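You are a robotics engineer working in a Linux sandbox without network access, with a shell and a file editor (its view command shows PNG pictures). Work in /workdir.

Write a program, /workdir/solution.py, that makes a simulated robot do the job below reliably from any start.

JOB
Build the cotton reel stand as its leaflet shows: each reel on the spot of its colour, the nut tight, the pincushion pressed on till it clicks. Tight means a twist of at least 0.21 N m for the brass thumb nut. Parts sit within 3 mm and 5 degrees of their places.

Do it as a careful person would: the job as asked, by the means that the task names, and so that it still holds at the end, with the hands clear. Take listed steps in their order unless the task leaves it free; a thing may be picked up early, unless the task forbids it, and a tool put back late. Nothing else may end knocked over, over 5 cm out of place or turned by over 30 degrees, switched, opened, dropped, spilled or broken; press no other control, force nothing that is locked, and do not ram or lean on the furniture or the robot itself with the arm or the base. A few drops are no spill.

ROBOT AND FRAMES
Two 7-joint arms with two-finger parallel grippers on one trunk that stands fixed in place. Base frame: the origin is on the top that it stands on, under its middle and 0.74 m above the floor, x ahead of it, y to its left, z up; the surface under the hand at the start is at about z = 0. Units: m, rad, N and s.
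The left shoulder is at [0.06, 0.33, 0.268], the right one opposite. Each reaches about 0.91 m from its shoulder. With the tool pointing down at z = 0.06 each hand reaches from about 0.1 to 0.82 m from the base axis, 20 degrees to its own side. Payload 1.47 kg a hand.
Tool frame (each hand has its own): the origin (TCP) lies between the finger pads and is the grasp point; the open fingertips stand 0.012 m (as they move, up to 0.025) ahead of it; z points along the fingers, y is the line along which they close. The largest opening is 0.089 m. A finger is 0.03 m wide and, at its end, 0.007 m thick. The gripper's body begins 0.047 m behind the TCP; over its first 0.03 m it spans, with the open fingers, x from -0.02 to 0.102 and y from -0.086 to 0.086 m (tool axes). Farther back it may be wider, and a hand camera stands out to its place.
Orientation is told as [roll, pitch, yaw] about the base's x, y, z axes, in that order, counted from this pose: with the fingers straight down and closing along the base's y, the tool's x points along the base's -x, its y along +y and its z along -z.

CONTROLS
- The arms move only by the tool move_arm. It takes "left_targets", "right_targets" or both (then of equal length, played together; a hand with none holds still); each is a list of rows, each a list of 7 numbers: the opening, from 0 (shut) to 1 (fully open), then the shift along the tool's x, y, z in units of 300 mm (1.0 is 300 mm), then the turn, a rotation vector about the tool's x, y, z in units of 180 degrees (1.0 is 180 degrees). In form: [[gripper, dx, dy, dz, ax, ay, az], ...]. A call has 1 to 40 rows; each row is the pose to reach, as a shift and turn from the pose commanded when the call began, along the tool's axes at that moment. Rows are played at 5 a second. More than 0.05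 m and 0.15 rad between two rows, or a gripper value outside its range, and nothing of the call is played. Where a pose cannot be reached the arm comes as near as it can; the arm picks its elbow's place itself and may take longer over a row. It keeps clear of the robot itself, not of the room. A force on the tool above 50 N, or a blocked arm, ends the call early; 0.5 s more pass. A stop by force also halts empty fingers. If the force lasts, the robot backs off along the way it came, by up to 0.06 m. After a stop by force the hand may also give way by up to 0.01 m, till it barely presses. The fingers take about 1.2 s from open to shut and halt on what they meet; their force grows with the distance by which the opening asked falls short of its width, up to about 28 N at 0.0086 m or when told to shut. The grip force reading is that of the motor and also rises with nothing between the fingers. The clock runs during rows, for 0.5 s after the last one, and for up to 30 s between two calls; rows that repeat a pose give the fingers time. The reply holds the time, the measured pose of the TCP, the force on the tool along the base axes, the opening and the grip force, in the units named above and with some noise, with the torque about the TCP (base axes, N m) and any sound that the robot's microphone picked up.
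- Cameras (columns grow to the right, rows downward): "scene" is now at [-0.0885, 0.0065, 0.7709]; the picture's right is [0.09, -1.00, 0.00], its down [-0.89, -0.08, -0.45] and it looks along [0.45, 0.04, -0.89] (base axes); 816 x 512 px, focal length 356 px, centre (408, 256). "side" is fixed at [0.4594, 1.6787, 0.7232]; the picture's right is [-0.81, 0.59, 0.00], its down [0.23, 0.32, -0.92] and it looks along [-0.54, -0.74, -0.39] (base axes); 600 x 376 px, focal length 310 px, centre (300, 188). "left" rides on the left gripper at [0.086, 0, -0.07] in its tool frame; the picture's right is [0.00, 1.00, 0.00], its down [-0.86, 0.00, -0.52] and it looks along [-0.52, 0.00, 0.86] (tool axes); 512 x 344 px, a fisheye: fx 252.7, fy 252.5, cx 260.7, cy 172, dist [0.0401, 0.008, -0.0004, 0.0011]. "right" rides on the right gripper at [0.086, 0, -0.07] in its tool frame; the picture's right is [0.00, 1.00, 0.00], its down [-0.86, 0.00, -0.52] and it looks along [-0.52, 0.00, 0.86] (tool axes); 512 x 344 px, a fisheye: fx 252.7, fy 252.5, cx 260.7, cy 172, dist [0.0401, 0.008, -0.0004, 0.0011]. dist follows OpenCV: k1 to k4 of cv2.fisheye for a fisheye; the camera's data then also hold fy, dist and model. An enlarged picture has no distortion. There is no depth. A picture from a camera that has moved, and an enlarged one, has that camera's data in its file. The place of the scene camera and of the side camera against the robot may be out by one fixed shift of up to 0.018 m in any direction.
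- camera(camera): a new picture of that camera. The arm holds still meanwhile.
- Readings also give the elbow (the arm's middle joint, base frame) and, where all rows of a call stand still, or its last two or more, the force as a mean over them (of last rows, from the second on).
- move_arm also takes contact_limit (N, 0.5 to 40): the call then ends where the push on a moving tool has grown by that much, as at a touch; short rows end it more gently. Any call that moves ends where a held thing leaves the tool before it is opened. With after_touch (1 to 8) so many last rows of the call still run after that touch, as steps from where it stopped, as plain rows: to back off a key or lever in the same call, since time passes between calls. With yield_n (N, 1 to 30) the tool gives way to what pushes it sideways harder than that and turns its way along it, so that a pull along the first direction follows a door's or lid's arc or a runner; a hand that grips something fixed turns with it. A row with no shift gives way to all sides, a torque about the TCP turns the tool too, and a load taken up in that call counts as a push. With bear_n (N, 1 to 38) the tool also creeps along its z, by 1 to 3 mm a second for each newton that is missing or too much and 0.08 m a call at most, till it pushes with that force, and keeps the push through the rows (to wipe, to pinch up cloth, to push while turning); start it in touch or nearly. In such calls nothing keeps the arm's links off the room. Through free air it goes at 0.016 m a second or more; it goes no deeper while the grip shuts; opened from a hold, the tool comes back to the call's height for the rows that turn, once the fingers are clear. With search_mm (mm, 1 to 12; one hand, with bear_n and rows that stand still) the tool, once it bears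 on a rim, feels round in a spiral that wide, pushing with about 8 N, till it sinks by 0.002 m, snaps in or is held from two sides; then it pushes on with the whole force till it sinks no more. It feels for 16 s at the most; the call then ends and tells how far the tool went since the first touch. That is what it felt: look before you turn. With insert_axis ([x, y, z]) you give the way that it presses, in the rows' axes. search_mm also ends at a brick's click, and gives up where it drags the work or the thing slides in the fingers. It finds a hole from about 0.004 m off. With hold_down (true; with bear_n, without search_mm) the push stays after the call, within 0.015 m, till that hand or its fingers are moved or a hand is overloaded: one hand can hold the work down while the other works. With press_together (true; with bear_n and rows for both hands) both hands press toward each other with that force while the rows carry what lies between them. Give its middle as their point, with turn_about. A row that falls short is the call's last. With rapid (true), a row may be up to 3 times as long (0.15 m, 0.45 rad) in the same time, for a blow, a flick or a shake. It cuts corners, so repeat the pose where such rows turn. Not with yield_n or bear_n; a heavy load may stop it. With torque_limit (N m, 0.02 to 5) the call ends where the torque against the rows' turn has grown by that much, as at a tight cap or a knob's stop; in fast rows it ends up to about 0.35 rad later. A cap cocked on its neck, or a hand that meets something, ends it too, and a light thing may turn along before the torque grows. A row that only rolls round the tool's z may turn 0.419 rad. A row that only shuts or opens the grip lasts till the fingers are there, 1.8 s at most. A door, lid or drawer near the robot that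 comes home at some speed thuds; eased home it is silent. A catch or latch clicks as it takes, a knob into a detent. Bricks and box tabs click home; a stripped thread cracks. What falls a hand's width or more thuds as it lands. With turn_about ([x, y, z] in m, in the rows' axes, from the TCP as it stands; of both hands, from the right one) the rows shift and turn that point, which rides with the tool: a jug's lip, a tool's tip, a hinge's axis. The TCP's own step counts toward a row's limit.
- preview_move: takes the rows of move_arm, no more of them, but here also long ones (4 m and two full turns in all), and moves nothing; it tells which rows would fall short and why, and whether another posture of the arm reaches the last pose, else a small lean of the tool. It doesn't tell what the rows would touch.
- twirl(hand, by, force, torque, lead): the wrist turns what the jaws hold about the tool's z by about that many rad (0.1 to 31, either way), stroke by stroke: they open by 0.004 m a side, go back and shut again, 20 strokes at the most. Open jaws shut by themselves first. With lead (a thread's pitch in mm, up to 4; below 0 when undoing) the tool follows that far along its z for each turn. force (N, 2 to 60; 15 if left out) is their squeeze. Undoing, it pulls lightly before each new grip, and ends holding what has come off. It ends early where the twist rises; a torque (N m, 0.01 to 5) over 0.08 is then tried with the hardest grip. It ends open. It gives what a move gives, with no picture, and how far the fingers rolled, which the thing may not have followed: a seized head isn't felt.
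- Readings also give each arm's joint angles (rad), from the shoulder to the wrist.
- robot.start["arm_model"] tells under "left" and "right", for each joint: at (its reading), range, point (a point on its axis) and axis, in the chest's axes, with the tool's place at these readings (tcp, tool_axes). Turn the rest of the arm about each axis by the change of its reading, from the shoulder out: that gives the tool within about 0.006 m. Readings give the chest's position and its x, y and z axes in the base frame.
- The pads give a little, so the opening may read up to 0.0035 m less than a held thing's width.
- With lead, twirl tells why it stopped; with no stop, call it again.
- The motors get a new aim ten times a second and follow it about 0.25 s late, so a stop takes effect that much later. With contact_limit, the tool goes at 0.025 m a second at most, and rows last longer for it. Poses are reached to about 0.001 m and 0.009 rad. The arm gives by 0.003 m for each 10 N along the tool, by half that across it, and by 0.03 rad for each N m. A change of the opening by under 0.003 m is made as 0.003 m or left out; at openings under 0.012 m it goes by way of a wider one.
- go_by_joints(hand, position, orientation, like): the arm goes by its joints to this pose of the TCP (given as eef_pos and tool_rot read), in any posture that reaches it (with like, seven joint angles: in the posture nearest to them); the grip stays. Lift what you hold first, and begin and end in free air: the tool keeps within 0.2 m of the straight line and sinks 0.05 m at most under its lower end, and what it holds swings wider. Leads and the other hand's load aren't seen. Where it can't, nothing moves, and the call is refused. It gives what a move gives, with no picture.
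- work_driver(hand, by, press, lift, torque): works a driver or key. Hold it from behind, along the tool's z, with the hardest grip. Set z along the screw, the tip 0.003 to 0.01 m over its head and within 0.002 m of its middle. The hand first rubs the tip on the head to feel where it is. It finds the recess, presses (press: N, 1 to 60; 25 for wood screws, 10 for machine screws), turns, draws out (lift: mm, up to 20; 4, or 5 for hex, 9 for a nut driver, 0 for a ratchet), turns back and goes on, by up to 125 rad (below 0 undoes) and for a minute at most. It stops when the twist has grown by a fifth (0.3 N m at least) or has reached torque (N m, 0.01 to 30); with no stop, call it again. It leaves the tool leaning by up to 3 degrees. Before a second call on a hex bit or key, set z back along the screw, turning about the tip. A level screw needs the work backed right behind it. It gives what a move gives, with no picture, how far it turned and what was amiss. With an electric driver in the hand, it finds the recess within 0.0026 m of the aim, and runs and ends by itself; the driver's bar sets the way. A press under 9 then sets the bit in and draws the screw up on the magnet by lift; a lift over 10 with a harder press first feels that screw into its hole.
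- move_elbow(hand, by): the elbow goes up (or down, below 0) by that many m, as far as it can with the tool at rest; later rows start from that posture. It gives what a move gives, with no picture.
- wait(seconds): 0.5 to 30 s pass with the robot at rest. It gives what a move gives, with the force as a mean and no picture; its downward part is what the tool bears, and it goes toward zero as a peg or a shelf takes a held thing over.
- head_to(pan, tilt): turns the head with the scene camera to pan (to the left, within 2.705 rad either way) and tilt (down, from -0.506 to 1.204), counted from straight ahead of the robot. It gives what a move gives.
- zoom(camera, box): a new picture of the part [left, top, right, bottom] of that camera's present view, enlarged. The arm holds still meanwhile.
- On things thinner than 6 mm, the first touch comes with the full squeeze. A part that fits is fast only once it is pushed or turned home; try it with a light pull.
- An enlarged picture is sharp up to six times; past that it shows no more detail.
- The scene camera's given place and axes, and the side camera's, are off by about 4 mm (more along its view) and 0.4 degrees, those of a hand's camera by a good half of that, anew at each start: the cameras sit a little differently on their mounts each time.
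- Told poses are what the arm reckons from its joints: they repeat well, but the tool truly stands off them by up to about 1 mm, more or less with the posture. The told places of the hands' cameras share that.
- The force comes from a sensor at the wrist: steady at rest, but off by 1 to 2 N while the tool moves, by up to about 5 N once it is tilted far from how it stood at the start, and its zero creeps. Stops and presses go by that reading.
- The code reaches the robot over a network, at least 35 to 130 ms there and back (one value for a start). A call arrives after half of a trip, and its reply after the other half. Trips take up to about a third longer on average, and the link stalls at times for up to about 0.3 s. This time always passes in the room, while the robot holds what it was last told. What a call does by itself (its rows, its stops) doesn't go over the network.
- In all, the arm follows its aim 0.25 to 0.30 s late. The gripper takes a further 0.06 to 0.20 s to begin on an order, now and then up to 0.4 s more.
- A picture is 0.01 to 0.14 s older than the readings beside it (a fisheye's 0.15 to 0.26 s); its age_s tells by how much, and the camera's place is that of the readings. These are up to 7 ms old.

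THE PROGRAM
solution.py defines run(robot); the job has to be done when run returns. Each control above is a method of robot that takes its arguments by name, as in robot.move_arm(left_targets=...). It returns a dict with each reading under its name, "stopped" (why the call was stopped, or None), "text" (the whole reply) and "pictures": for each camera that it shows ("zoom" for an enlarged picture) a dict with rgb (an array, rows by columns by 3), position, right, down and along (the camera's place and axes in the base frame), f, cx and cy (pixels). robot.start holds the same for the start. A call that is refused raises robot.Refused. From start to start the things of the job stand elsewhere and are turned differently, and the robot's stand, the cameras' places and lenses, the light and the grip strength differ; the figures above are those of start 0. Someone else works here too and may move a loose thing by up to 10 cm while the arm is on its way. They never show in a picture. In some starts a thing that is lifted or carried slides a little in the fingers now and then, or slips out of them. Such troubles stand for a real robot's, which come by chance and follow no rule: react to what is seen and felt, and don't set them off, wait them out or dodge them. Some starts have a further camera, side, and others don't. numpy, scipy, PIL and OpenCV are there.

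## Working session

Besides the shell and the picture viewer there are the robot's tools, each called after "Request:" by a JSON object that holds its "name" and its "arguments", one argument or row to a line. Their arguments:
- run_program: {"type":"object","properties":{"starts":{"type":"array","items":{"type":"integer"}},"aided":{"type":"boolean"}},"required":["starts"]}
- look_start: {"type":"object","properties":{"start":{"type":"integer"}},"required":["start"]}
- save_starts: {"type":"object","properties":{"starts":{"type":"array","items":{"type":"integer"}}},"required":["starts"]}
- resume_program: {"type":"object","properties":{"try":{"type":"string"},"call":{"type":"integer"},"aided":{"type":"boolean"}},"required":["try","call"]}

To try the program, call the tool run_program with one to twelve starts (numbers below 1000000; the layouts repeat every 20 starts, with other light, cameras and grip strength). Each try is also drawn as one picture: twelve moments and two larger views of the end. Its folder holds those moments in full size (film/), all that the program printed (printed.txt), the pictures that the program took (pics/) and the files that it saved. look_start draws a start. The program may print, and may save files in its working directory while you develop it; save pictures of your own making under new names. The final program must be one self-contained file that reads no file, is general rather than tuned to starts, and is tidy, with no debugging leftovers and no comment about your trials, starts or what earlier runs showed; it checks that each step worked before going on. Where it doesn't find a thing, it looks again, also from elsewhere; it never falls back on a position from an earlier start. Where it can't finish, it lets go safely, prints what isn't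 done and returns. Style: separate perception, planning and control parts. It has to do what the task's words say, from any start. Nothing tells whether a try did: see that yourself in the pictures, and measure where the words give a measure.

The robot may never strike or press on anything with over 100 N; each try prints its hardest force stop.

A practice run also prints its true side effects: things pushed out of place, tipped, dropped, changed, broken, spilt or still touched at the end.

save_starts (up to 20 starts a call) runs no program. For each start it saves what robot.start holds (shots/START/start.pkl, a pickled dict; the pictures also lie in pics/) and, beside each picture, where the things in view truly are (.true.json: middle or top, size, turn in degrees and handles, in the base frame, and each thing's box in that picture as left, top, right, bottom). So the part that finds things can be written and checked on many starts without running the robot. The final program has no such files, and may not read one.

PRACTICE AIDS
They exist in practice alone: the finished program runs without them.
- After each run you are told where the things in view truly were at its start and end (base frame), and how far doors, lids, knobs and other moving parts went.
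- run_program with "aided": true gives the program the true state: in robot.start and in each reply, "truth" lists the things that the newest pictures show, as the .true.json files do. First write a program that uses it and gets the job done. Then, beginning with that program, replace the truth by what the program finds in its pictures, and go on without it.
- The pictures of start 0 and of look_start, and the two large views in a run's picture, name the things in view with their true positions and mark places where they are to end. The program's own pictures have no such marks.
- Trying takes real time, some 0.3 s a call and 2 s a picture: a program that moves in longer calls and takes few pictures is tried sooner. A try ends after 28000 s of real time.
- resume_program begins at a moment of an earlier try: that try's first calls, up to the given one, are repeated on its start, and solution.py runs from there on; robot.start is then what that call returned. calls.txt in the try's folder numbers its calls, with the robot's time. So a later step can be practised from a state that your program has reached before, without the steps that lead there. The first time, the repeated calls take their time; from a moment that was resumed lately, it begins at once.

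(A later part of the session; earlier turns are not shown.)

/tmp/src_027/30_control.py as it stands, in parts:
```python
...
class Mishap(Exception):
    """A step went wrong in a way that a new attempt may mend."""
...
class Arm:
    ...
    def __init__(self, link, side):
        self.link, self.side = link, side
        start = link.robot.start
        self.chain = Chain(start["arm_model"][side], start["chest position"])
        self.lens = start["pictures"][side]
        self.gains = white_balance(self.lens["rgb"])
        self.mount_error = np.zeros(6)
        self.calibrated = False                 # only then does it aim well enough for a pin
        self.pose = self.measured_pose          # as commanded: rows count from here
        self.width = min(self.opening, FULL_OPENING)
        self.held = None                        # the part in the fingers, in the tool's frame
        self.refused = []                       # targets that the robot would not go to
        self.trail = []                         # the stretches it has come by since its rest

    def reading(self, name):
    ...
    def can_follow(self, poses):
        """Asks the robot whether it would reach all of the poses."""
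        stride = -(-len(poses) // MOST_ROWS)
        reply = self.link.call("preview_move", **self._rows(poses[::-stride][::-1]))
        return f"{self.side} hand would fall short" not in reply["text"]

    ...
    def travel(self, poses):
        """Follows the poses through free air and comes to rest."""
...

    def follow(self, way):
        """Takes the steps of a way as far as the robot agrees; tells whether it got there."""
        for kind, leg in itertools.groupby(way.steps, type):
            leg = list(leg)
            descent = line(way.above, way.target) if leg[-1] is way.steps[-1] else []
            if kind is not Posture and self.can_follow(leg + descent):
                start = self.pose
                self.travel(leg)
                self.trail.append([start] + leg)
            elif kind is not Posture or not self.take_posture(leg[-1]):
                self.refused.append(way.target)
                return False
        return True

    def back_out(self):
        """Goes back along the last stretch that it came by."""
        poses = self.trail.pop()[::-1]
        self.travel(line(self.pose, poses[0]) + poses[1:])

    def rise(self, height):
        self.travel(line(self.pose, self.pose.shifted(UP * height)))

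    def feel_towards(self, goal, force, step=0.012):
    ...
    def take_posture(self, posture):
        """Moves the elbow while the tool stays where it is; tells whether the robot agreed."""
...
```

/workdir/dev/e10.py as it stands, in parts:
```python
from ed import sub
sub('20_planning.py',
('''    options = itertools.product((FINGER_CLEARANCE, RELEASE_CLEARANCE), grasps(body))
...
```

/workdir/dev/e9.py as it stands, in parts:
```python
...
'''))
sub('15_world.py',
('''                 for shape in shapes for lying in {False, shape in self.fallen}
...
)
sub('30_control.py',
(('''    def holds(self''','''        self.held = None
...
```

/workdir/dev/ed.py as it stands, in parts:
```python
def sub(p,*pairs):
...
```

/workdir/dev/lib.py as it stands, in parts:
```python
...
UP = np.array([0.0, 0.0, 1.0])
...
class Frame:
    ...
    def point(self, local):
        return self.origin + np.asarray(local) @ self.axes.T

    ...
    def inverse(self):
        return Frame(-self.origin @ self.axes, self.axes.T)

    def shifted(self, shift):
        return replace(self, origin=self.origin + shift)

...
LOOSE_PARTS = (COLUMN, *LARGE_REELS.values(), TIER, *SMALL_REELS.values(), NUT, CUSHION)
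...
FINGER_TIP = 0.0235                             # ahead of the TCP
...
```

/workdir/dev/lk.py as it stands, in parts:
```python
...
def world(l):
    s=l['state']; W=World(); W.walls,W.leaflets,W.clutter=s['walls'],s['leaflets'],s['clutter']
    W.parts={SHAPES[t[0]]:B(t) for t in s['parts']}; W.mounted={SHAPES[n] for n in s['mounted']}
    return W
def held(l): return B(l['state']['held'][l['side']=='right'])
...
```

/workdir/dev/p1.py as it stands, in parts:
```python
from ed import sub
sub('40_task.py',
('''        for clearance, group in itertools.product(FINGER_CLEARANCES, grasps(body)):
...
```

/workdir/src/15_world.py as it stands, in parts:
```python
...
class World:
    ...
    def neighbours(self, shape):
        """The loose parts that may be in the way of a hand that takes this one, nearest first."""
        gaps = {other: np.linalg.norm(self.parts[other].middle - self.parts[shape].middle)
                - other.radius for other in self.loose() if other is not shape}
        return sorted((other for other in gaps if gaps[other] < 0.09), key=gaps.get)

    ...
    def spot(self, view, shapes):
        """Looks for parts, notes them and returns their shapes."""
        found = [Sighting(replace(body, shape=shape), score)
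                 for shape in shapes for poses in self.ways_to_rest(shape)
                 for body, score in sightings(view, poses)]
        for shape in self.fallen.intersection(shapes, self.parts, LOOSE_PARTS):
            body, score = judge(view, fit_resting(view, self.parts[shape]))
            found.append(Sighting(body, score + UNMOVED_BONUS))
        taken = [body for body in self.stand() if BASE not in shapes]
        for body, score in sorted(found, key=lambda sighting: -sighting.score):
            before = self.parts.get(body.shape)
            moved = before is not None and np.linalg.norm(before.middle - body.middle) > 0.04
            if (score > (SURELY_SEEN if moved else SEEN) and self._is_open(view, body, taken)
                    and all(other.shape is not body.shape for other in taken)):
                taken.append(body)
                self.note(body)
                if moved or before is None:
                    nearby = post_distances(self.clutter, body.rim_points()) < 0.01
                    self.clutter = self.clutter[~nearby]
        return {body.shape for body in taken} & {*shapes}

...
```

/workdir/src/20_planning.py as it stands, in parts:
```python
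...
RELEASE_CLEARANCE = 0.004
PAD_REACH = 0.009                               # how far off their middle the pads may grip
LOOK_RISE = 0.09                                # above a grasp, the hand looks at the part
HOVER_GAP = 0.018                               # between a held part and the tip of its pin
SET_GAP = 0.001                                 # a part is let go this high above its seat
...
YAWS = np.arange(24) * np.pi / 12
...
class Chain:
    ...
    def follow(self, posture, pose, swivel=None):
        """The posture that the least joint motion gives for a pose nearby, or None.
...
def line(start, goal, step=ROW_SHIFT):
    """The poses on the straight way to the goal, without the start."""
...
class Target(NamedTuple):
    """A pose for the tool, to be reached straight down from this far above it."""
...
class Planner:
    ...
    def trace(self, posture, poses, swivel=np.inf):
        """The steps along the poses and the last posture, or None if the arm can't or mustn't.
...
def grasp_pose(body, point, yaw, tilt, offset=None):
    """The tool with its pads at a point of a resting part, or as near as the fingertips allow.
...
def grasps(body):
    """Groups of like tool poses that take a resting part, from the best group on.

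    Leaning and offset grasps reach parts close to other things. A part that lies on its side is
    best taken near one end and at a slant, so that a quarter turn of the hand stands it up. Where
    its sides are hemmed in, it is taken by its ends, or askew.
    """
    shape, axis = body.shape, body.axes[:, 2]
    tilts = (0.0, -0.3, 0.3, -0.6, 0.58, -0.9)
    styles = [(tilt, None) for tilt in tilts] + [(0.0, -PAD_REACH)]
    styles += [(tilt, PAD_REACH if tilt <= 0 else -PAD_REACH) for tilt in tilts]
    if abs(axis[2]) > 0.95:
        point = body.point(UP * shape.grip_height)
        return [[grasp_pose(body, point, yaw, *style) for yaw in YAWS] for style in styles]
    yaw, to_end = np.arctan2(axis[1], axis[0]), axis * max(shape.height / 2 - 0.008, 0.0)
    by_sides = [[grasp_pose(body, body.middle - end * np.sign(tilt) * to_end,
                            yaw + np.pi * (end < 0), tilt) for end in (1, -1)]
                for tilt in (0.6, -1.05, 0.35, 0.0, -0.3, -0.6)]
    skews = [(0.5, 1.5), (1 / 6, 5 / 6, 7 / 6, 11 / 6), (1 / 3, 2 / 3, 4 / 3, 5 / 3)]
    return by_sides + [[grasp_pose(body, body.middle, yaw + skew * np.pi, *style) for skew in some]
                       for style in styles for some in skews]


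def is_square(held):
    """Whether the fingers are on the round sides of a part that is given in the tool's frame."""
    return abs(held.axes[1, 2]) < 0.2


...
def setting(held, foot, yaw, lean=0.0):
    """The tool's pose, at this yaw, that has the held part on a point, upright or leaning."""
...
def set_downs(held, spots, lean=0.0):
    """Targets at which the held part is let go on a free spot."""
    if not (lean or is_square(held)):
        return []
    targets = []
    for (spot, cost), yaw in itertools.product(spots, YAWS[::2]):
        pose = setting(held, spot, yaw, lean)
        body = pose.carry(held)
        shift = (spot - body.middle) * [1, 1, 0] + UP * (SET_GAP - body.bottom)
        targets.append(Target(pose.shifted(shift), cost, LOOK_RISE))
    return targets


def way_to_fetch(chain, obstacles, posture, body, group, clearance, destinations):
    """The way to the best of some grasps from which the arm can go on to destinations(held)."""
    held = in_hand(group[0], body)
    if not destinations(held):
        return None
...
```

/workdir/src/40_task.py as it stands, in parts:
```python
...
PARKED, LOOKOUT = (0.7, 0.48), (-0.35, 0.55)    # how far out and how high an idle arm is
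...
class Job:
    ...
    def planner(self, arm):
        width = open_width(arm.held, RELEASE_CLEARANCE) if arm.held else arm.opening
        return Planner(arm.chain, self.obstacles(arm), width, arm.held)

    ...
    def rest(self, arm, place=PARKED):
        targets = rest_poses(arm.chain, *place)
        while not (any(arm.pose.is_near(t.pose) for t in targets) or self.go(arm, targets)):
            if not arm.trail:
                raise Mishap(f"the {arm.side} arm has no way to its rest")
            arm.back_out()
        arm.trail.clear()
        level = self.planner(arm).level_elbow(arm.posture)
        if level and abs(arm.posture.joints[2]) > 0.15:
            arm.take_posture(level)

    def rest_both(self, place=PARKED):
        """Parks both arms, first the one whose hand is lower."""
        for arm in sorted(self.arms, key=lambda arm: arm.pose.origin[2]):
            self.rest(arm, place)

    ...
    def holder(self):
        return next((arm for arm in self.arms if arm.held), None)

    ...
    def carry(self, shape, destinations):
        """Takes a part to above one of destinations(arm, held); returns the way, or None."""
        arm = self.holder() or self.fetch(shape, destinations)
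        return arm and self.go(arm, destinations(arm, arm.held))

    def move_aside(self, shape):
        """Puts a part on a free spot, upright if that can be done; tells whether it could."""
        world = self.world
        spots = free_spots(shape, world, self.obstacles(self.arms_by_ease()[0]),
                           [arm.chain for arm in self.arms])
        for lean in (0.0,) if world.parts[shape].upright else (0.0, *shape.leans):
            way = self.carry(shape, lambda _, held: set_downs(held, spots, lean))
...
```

View /tmp/m.png

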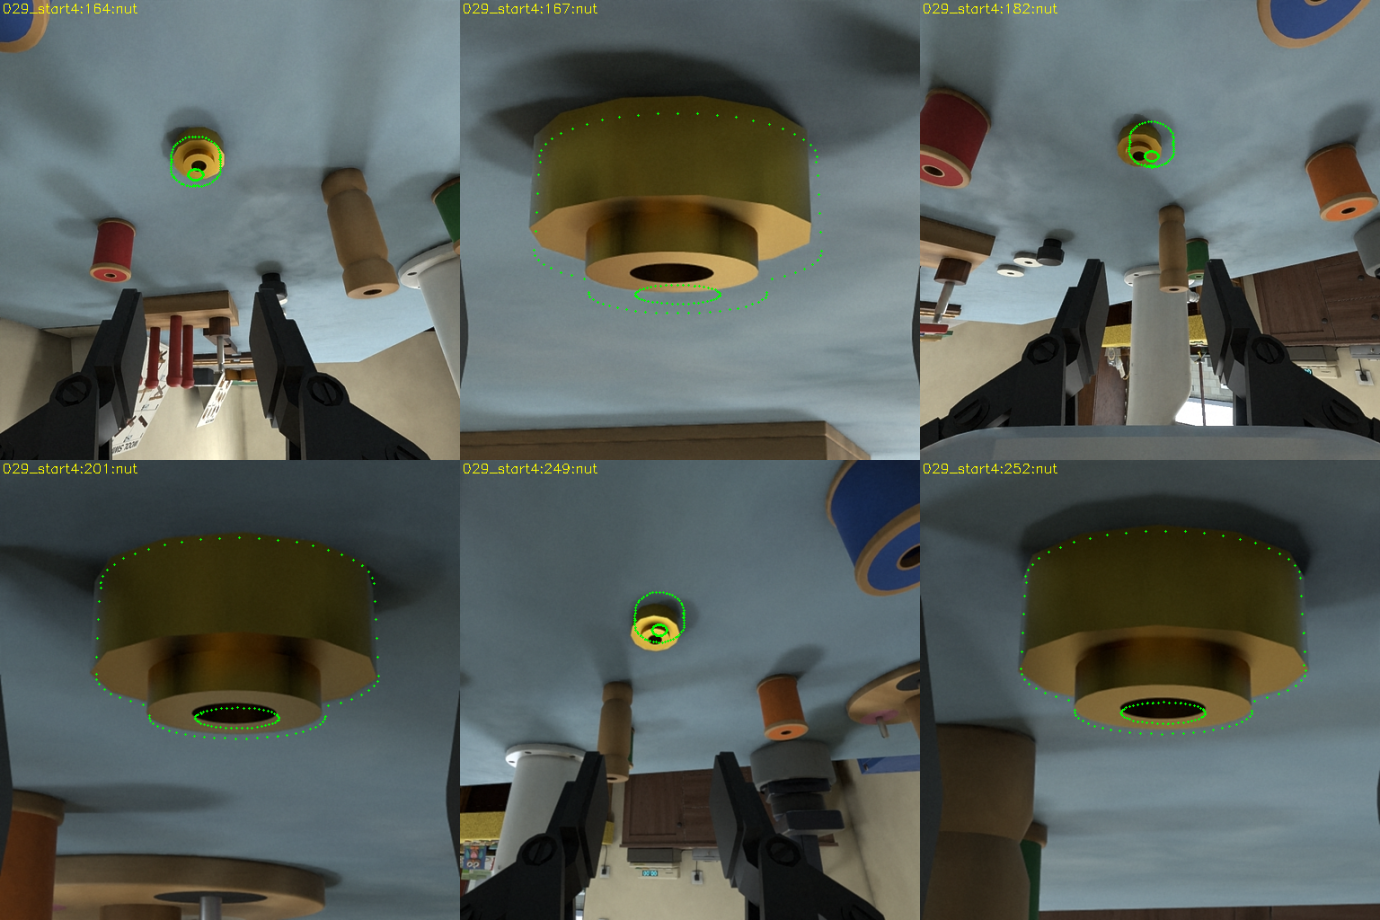

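```bash
cd /workdir/dev && python3 - <<'EOF'
from ed import sub
sub('15_world.py',
('''        for shape in self.fallen.intersection(shapes, self.parts, LOOSE_PARTS):
''','''        for shape in self.fallen.intersection(shapes, self.parts, LOOSE_PARTS) - self.lost:
'''))
sub('20_planning.py',
('''PAD_REACH = 0.009                               # how far off their middle the pads may grip
''','''PAD_REACH = 0.009                               # how far off their middle the pads may grip
LEAST_BITE = 0.008                              # how far the fingertips pass a part's top
'''),
('''        point = body.point(UP * shape.grip_height)
        return [[grasp_pose(body, point, yaw, *style) for yaw in YAWS] for style in styles]
''','''        point, top = body.point(UP * shape.grip_height), body.middle + UP * shape.height / 2
        groups = [[grasp_pose(body, point, yaw, *style) for yaw in YAWS] for style in styles]
        return [g for g in groups if g[0].inverse().point(top)[2] < FINGER_TIP - LEAST_BITE]
'''),
('''    """Targets at which the held part is let go on a free spot."""
    if not (lean or is_square(held)):
        return []
    targets = []
    for (spot, cost), yaw in itertools.product(spots, YAWS[::2]):
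        pose = setting(held, spot, yaw, lean)
        body = pose.carry(held)
        shift = (spot - body.middle) * [1, 1, 0] + UP * (SET_GAP - body.bottom)
        targets.append(Target(pose.shifted(shift), cost, LOOK_RISE))
    return targets
''','''    """Targets at which the held part is let go on a free spot.

    Where it is laid on its side, the fingertips may stand out below it by a little.
    """
    if not (lean or is_square(held)):
        return []
    targets = []
    for (spot, cost), yaw in itertools.product(spots, YAWS[::2]):
        pose = setting(held, spot, yaw, lean)
        body = pose.carry(held)
        tips = pose.point([[x, 0.0, FINGER_TIP] for x in (-0.015, 0.015)])[:, 2].min()
        lowest = min(body.bottom, max(tips, body.bottom - 0.012)) if lean else body.bottom
        shift = (spot - body.middle) * [1, 1, 0] + UP * (SET_GAP - lowest)
        targets.append(Target(pose.shifted(shift), cost, LOOK_RISE))
    return targets
'''))
sub('30_control.py',
('''        self.trail = []                         # the stretches it has come by since its rest
''','''        self.trail = []                         # the way back to its rest, leg by leg
'''),
(('''    def follow(self, way):''','''    def rise('''),
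'''    def follow(self, way):
        """Takes the steps of a way as far as the robot agrees; tells whether it got there."""
        for kind, leg in itertools.groupby(way.steps, type):
            leg = list(leg)
            descent = line(way.above, way.target) if leg[-1] is way.steps[-1] else []
            back = [self.posture] if kind is Posture else leg[::-1] + [self.pose]
            if not self.take(leg, descent):
                self.refused.append(way.target)
                return False
            self.trail.append(back)
        return True

    def take(self, leg, onward=()):
        """Goes along poses, or into a posture, if the robot agrees to that and the onward poses."""
        if isinstance(leg[-1], Posture):
            return self.take_posture(leg[-1])
        agreed = self.can_follow([*leg, *onward])
        if agreed:
            self.travel(leg)
        return agreed

'''))
sub('40_task.py',
('''            if not arm.trail:
                raise Mishap(f"the {arm.side} arm has no way to its rest")
            arm.back_out()
''','''            if not self.back_out(arm):
                raise Mishap(f"the {arm.side} arm has no way to its rest")
'''),
('''    def rest_both(self, place=PARKED):''',
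'''    def back_out(self, arm):
        """Undoes the last leg of the way by which the arm came; tells whether there was room."""
        if not arm.trail:
            return False
        leg = arm.trail.pop()
        if isinstance(leg[0], Frame):
            leg = line(arm.pose, leg[0]) + leg[1:]
            if not self.planner(arm).trace(arm.posture, leg):
                return False
        return arm.take(leg)

    def rest_both(self, place=PARKED):'''),
('''        arm = self.holder()
        shapes = [arm.held.shape] if arm else [shape, *self.world.neighbours(shape)]
        if not any(map(self.move_aside, shapes)):
            if not arm:
                self.world.lost.add(shape)
            raise Mishap(f"the {shapes[0].name} can't be moved")
''','''        arm = self.holder()
        for part in [arm.held.shape] if arm else [shape, *self.world.neighbours(shape)]:
            if self.move_aside(part):
                return
            if self.holder():
                raise Mishap(f"the {part.name} can't be set down")
        self.world.lost.add(shape)
        raise Mishap(f"the {shape.name} can't be moved")
'''))
EOF
cd .. && ./build.sh dev/log.py && python3 dev/lint.py | grep -v "^long [0-9]*4[0-9][0-9] " | head; cat dev/t_feas.py | head -40; cat dev/t_room.py | head -40
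```

```text
2438 solution.py
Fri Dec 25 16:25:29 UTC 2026
long 2374 196     _L['f'].write(f"[{_L['n']:3d} {_L['link'].readings['time_s']:6.1f}] " + ' '.join(str(round(float(x), 4)) if isinstance(x, (float, np.floating)) else str(x) for x in a) + '\n'); _L['f'].flush()
long 2393 121     extra = [l for l in t.split('\n') if not l.startswith(('left_', 'right_', 'time_s', 'chest', 'head ')) and l.strip()]
long 2394 133     if control in ('move_arm', 'twirl', 'go_by_joints') and (r['stopped'] or 'heard' in t or 'search_mm' in k or control == 'twirl'):
long 2396 232         _note('  *', control, {a: b for a, b in k.items() if 'targets' not in a and a not in ('like', 'position', 'orientation')}, r[side + '_eef_pos'], 'F', r[side + '_force'], 'open', r[side + '_opening'], ' | '.join(extra)[:420])
long 2398 111         _L['pic'] = r['pictures'][k['camera'] if control == 'camera' else 'zoom']; _L['truth'] = r.get('truth')
long function resemblance 43
unused local _after_call link
unused local _after_look pts
unused local _after_look v
unused local __getattr__ s
from sv import *
import sys,time,os
def world_of(s):
    st=pickle.load(open(f'../shots/{s}/start.pkl','rb')); v=shot_view(s,'scene'); T=things(s)
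    W=World(); W.read_room(v)
    if 'reel stand leaflet' in T:
        c=T['reel stand leaflet']['centre']; W.leaflets=[np.array([c[0]-.0965,c[1],0])]+[l for l in W.leaflets if abs(l[1]-c[1])>.3]
    if os.path.exists(f'clutter{s}.pkl'): W.clutter=pickle.load(open(f'clutter{s}.pkl','rb'))
    elif 'red peg' in T:
        x,y,_=T['red peg']['centre']; W.clutter=np.array([(x-a,y+b,.015,.125) for a in (0,.045) for b in (0,.06)]+[(x-a,y+b,.02,.035) for a in np.arange(0,.13,.02) for b in (0,.03,.06)])
    for b in bodies(T).values(): W.note(b)
    return st,W
def parked(st,W):
    ch={k:Chain(st['arm_model'][k],st['chest position']) for k in ('left','right')}
    po={k:ch[k].posture(np.array(st[k+'_joint angles'])) for k in ch}
    for k,o in (('left','right'),('right','left')):
      for args in ((-.35,.55),(.7,.48)):
        P=Planner(ch[k],Obstacles.of(W,ch[k],po[o]),.08)
        po[k]=P.level_elbow(po[k]) or po[k]
        w=next(P.ways(po[k],po[k].tool,rest_poses(ch[k],*args)),None)
        if w is None: print('no rest',k,args); continue
        po[k]=P.level_elbow(w.posture) or w.posture
    return ch,po
if __name__=='__main__':
  for s in map(int,sys.argv[1:]):
    st,W=world_of(s); ch,po=parked(st,W); out=[]; t0=time.time()
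    for shape in LOOSE_PARTS:
        plans={k:plan_fetch(ch[k],Obstacles.of(W,ch[k],po[o],shape),po[k],W.parts[shape],lambda h:seatings(h,W.seat(shape))) for k,o in (('left','right'),('right','left'))}
        ok={k:p for k,p in plans.items() if p}
        name=shape.name.replace(' reel','').replace('small ','s').replace('upper ','').replace('thumb ','')[:3]
        if ok:
            k=min(ok,key=lambda k:ok[k].cost); p=ok[k]; tilt=np.arcsin(p.target.axes[2,0])
            out.append(f"{name}:{k[0].upper() if len(ok)==2 else k[0]}{p.cost:.1f}"+(f"/t{tilt:.1f}" if abs(tilt)>.01 else ''))
        else:
            rel=[k[0] for k,o in (('left','right'),('right','left')) for ob in [Obstacles.of(W,ch[k],po[o],shape)] if plan_fetch(ch[k],ob,po[k],W.parts[shape],lambda h:set_downs(h,free_spots(shape,W,ob,ch.values())))]
            out.append(f"{name}:RELAY{rel}")
        W.note(W.seat(shape)); W.mounted.add(shape)
    print(s,' '.join(out),round(time.time()-t0),flush=True)
from lib import *
import pickle,json,glob,sys,time
for s in sorted(int(p.split('/')[-1]) for p in glob.glob('../shots/*')):
    st=pickle.load(open(f'../shots/{s}/start.pkl','rb')); v=View(st['pictures']['scene'])
    T={t['name']:t for f in glob.glob(f'../shots/{s}/pics/*.true.json') for t in json.load(open(f))['things']}
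    w=find_walls(v); L=find_leaflets(v); c=T.get('reel stand leaflet',{}).get('centre',[0,0])
    print(s,w and np.round(w,3),np.round(np.array(L)[:,:2],3).tolist() if L else None,'true',round(c[0]-.0965,3),c[1],T.get('red peg',{}).get('centre'))
```

```bash
cd /workdir; ls; ls dev; wc -l src/*.py; cat build.sh; cat dev/t_job.py
```

```text
__pycache__
build.sh
dev
pics
runs
shots
solution.py
src
start0
base.py
clutter0.pkl
clutter1.pkl
clutter10.pkl
clutter11.pkl
clutter15.pkl
clutter16.pkl
clutter19.pkl
clutter2.pkl
clutter3.pkl
clutter4.pkl
clutter5.pkl
colours.pkl
data.py
drop.py
drop2.py
e1.py
e10.py
e2.py
e3.py
e4.py
e5.py
e6.py
e7.py
e8.py
e9.py
ed.py
fixL.npy
g1.py
g2.py
g3.py
g4.py
layouts.py
lib.py
lint.py
lk.py
log.py
mont.py
mounts.pkl
p1.py
probe_run.py
profile_run.py
s1.py
s2.py
show.py
sv.py
t_a.py
t_arm.py
t_b.py
t_cal.py
t_cases.py
t_col.py
t_colplot.py
t_conf.py
t_det.py
t_det2.py
t_dim.py
t_feas.py
t_fp.py
t_i.py
t_job.py
t_ly2.py
t_lying.py
t_m.py
t_mem.py
t_n.py
t_ov.py
t_park.py
t_probe.py
t_prof.py
t_prof2.py
t_q.py
t_rest.py
t_room.py
t_s.py
t_self.py
t_smoke.py
t_v.py
t_wb.py
t_wb2.py
t_why.py
t_why2.py
t_world.py
vis0.py
   289 src/00_head.py
   558 src/10_perception.py
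   181 src/15_world.py
   532 src/20_planning.py
   236 src/30_control.py
   570 src/40_task.py
  2366 total
#!/bin/bash
cd /workdir; cat src/*.py > dev/lib.py; cat src/*.py "$@" > solution.py; python3 -m py_compile solution.py; wc -l solution.py; date
from t_feas import *
from types import SimpleNamespace as NS
def job_of(st,W):
    ch,po=parked(st,W); j=Job.__new__(Job); j.world=W
    class A:
        def __init__(s,k): s.side=k; s.chain=ch[k]; s.posture=po[k]; s.held=None; s.refused=[]; s.calibrated=True
    j.arms=[A(k) for k in ch]
    for a in j.arms: a.calibrated=a.chain.reach(W.parts[BASE].origin)<BUILDING_REACH or a is j.arms_by_ease()[0]
    return j
if __name__=='__main__':
  for s in map(int,sys.argv[1:]):
    st,W=world_of(s); j=job_of(st,W); out=[]; t0=time.time()
    hem=[sh.name for sh in LOOSE_PARTS if j.will_be_hemmed_in(sh)]; t1=time.time()
    for sh in LOOSE_PARTS:
        F=W.at_turn_of(sh); p=j.plan_fetch(F,sh,partial(to_seat,F)); name=sh.name.replace(' reel','').replace('small ','s').replace('upper ','').replace('thumb ','')[:3]
        tilt=p and np.arcsin(p[1].target.axes[2,0])
        out.append(f"{name}:{p[0].side[0]}{p[1].cost:.1f}"+(f"/t{tilt:.1f}" if abs(tilt)>.01 else '') if p else name+':RELAY')
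    F=W.at_turn_of(CUSHION); F.parts[NUT]=F.parts[NUT].at_height(THREAD_START); ok=[]
    for b in (F.parts[NUT],F.parts[SMALL_REELS['white']]):
        g=b.origin[2]+b.shape.grip_height; h=max(b.origin[2]+b.shape.height,entry_height(b.shape))+.035
        ok.append([a.side[0] for a in j.builders() if next(Planner(a.chain,j.obstacles(a,None,F),b.shape.grip_width+.008).ways(a.posture,a.posture.tool,[Target(tool_pose(b.at_height(g).origin,y),0,h-g) for y in YAWS]),None)])
    print(s,' '.join(out),'HEM',hem,ok,round(t1-t0),round(time.time()-t1),flush=True)
```

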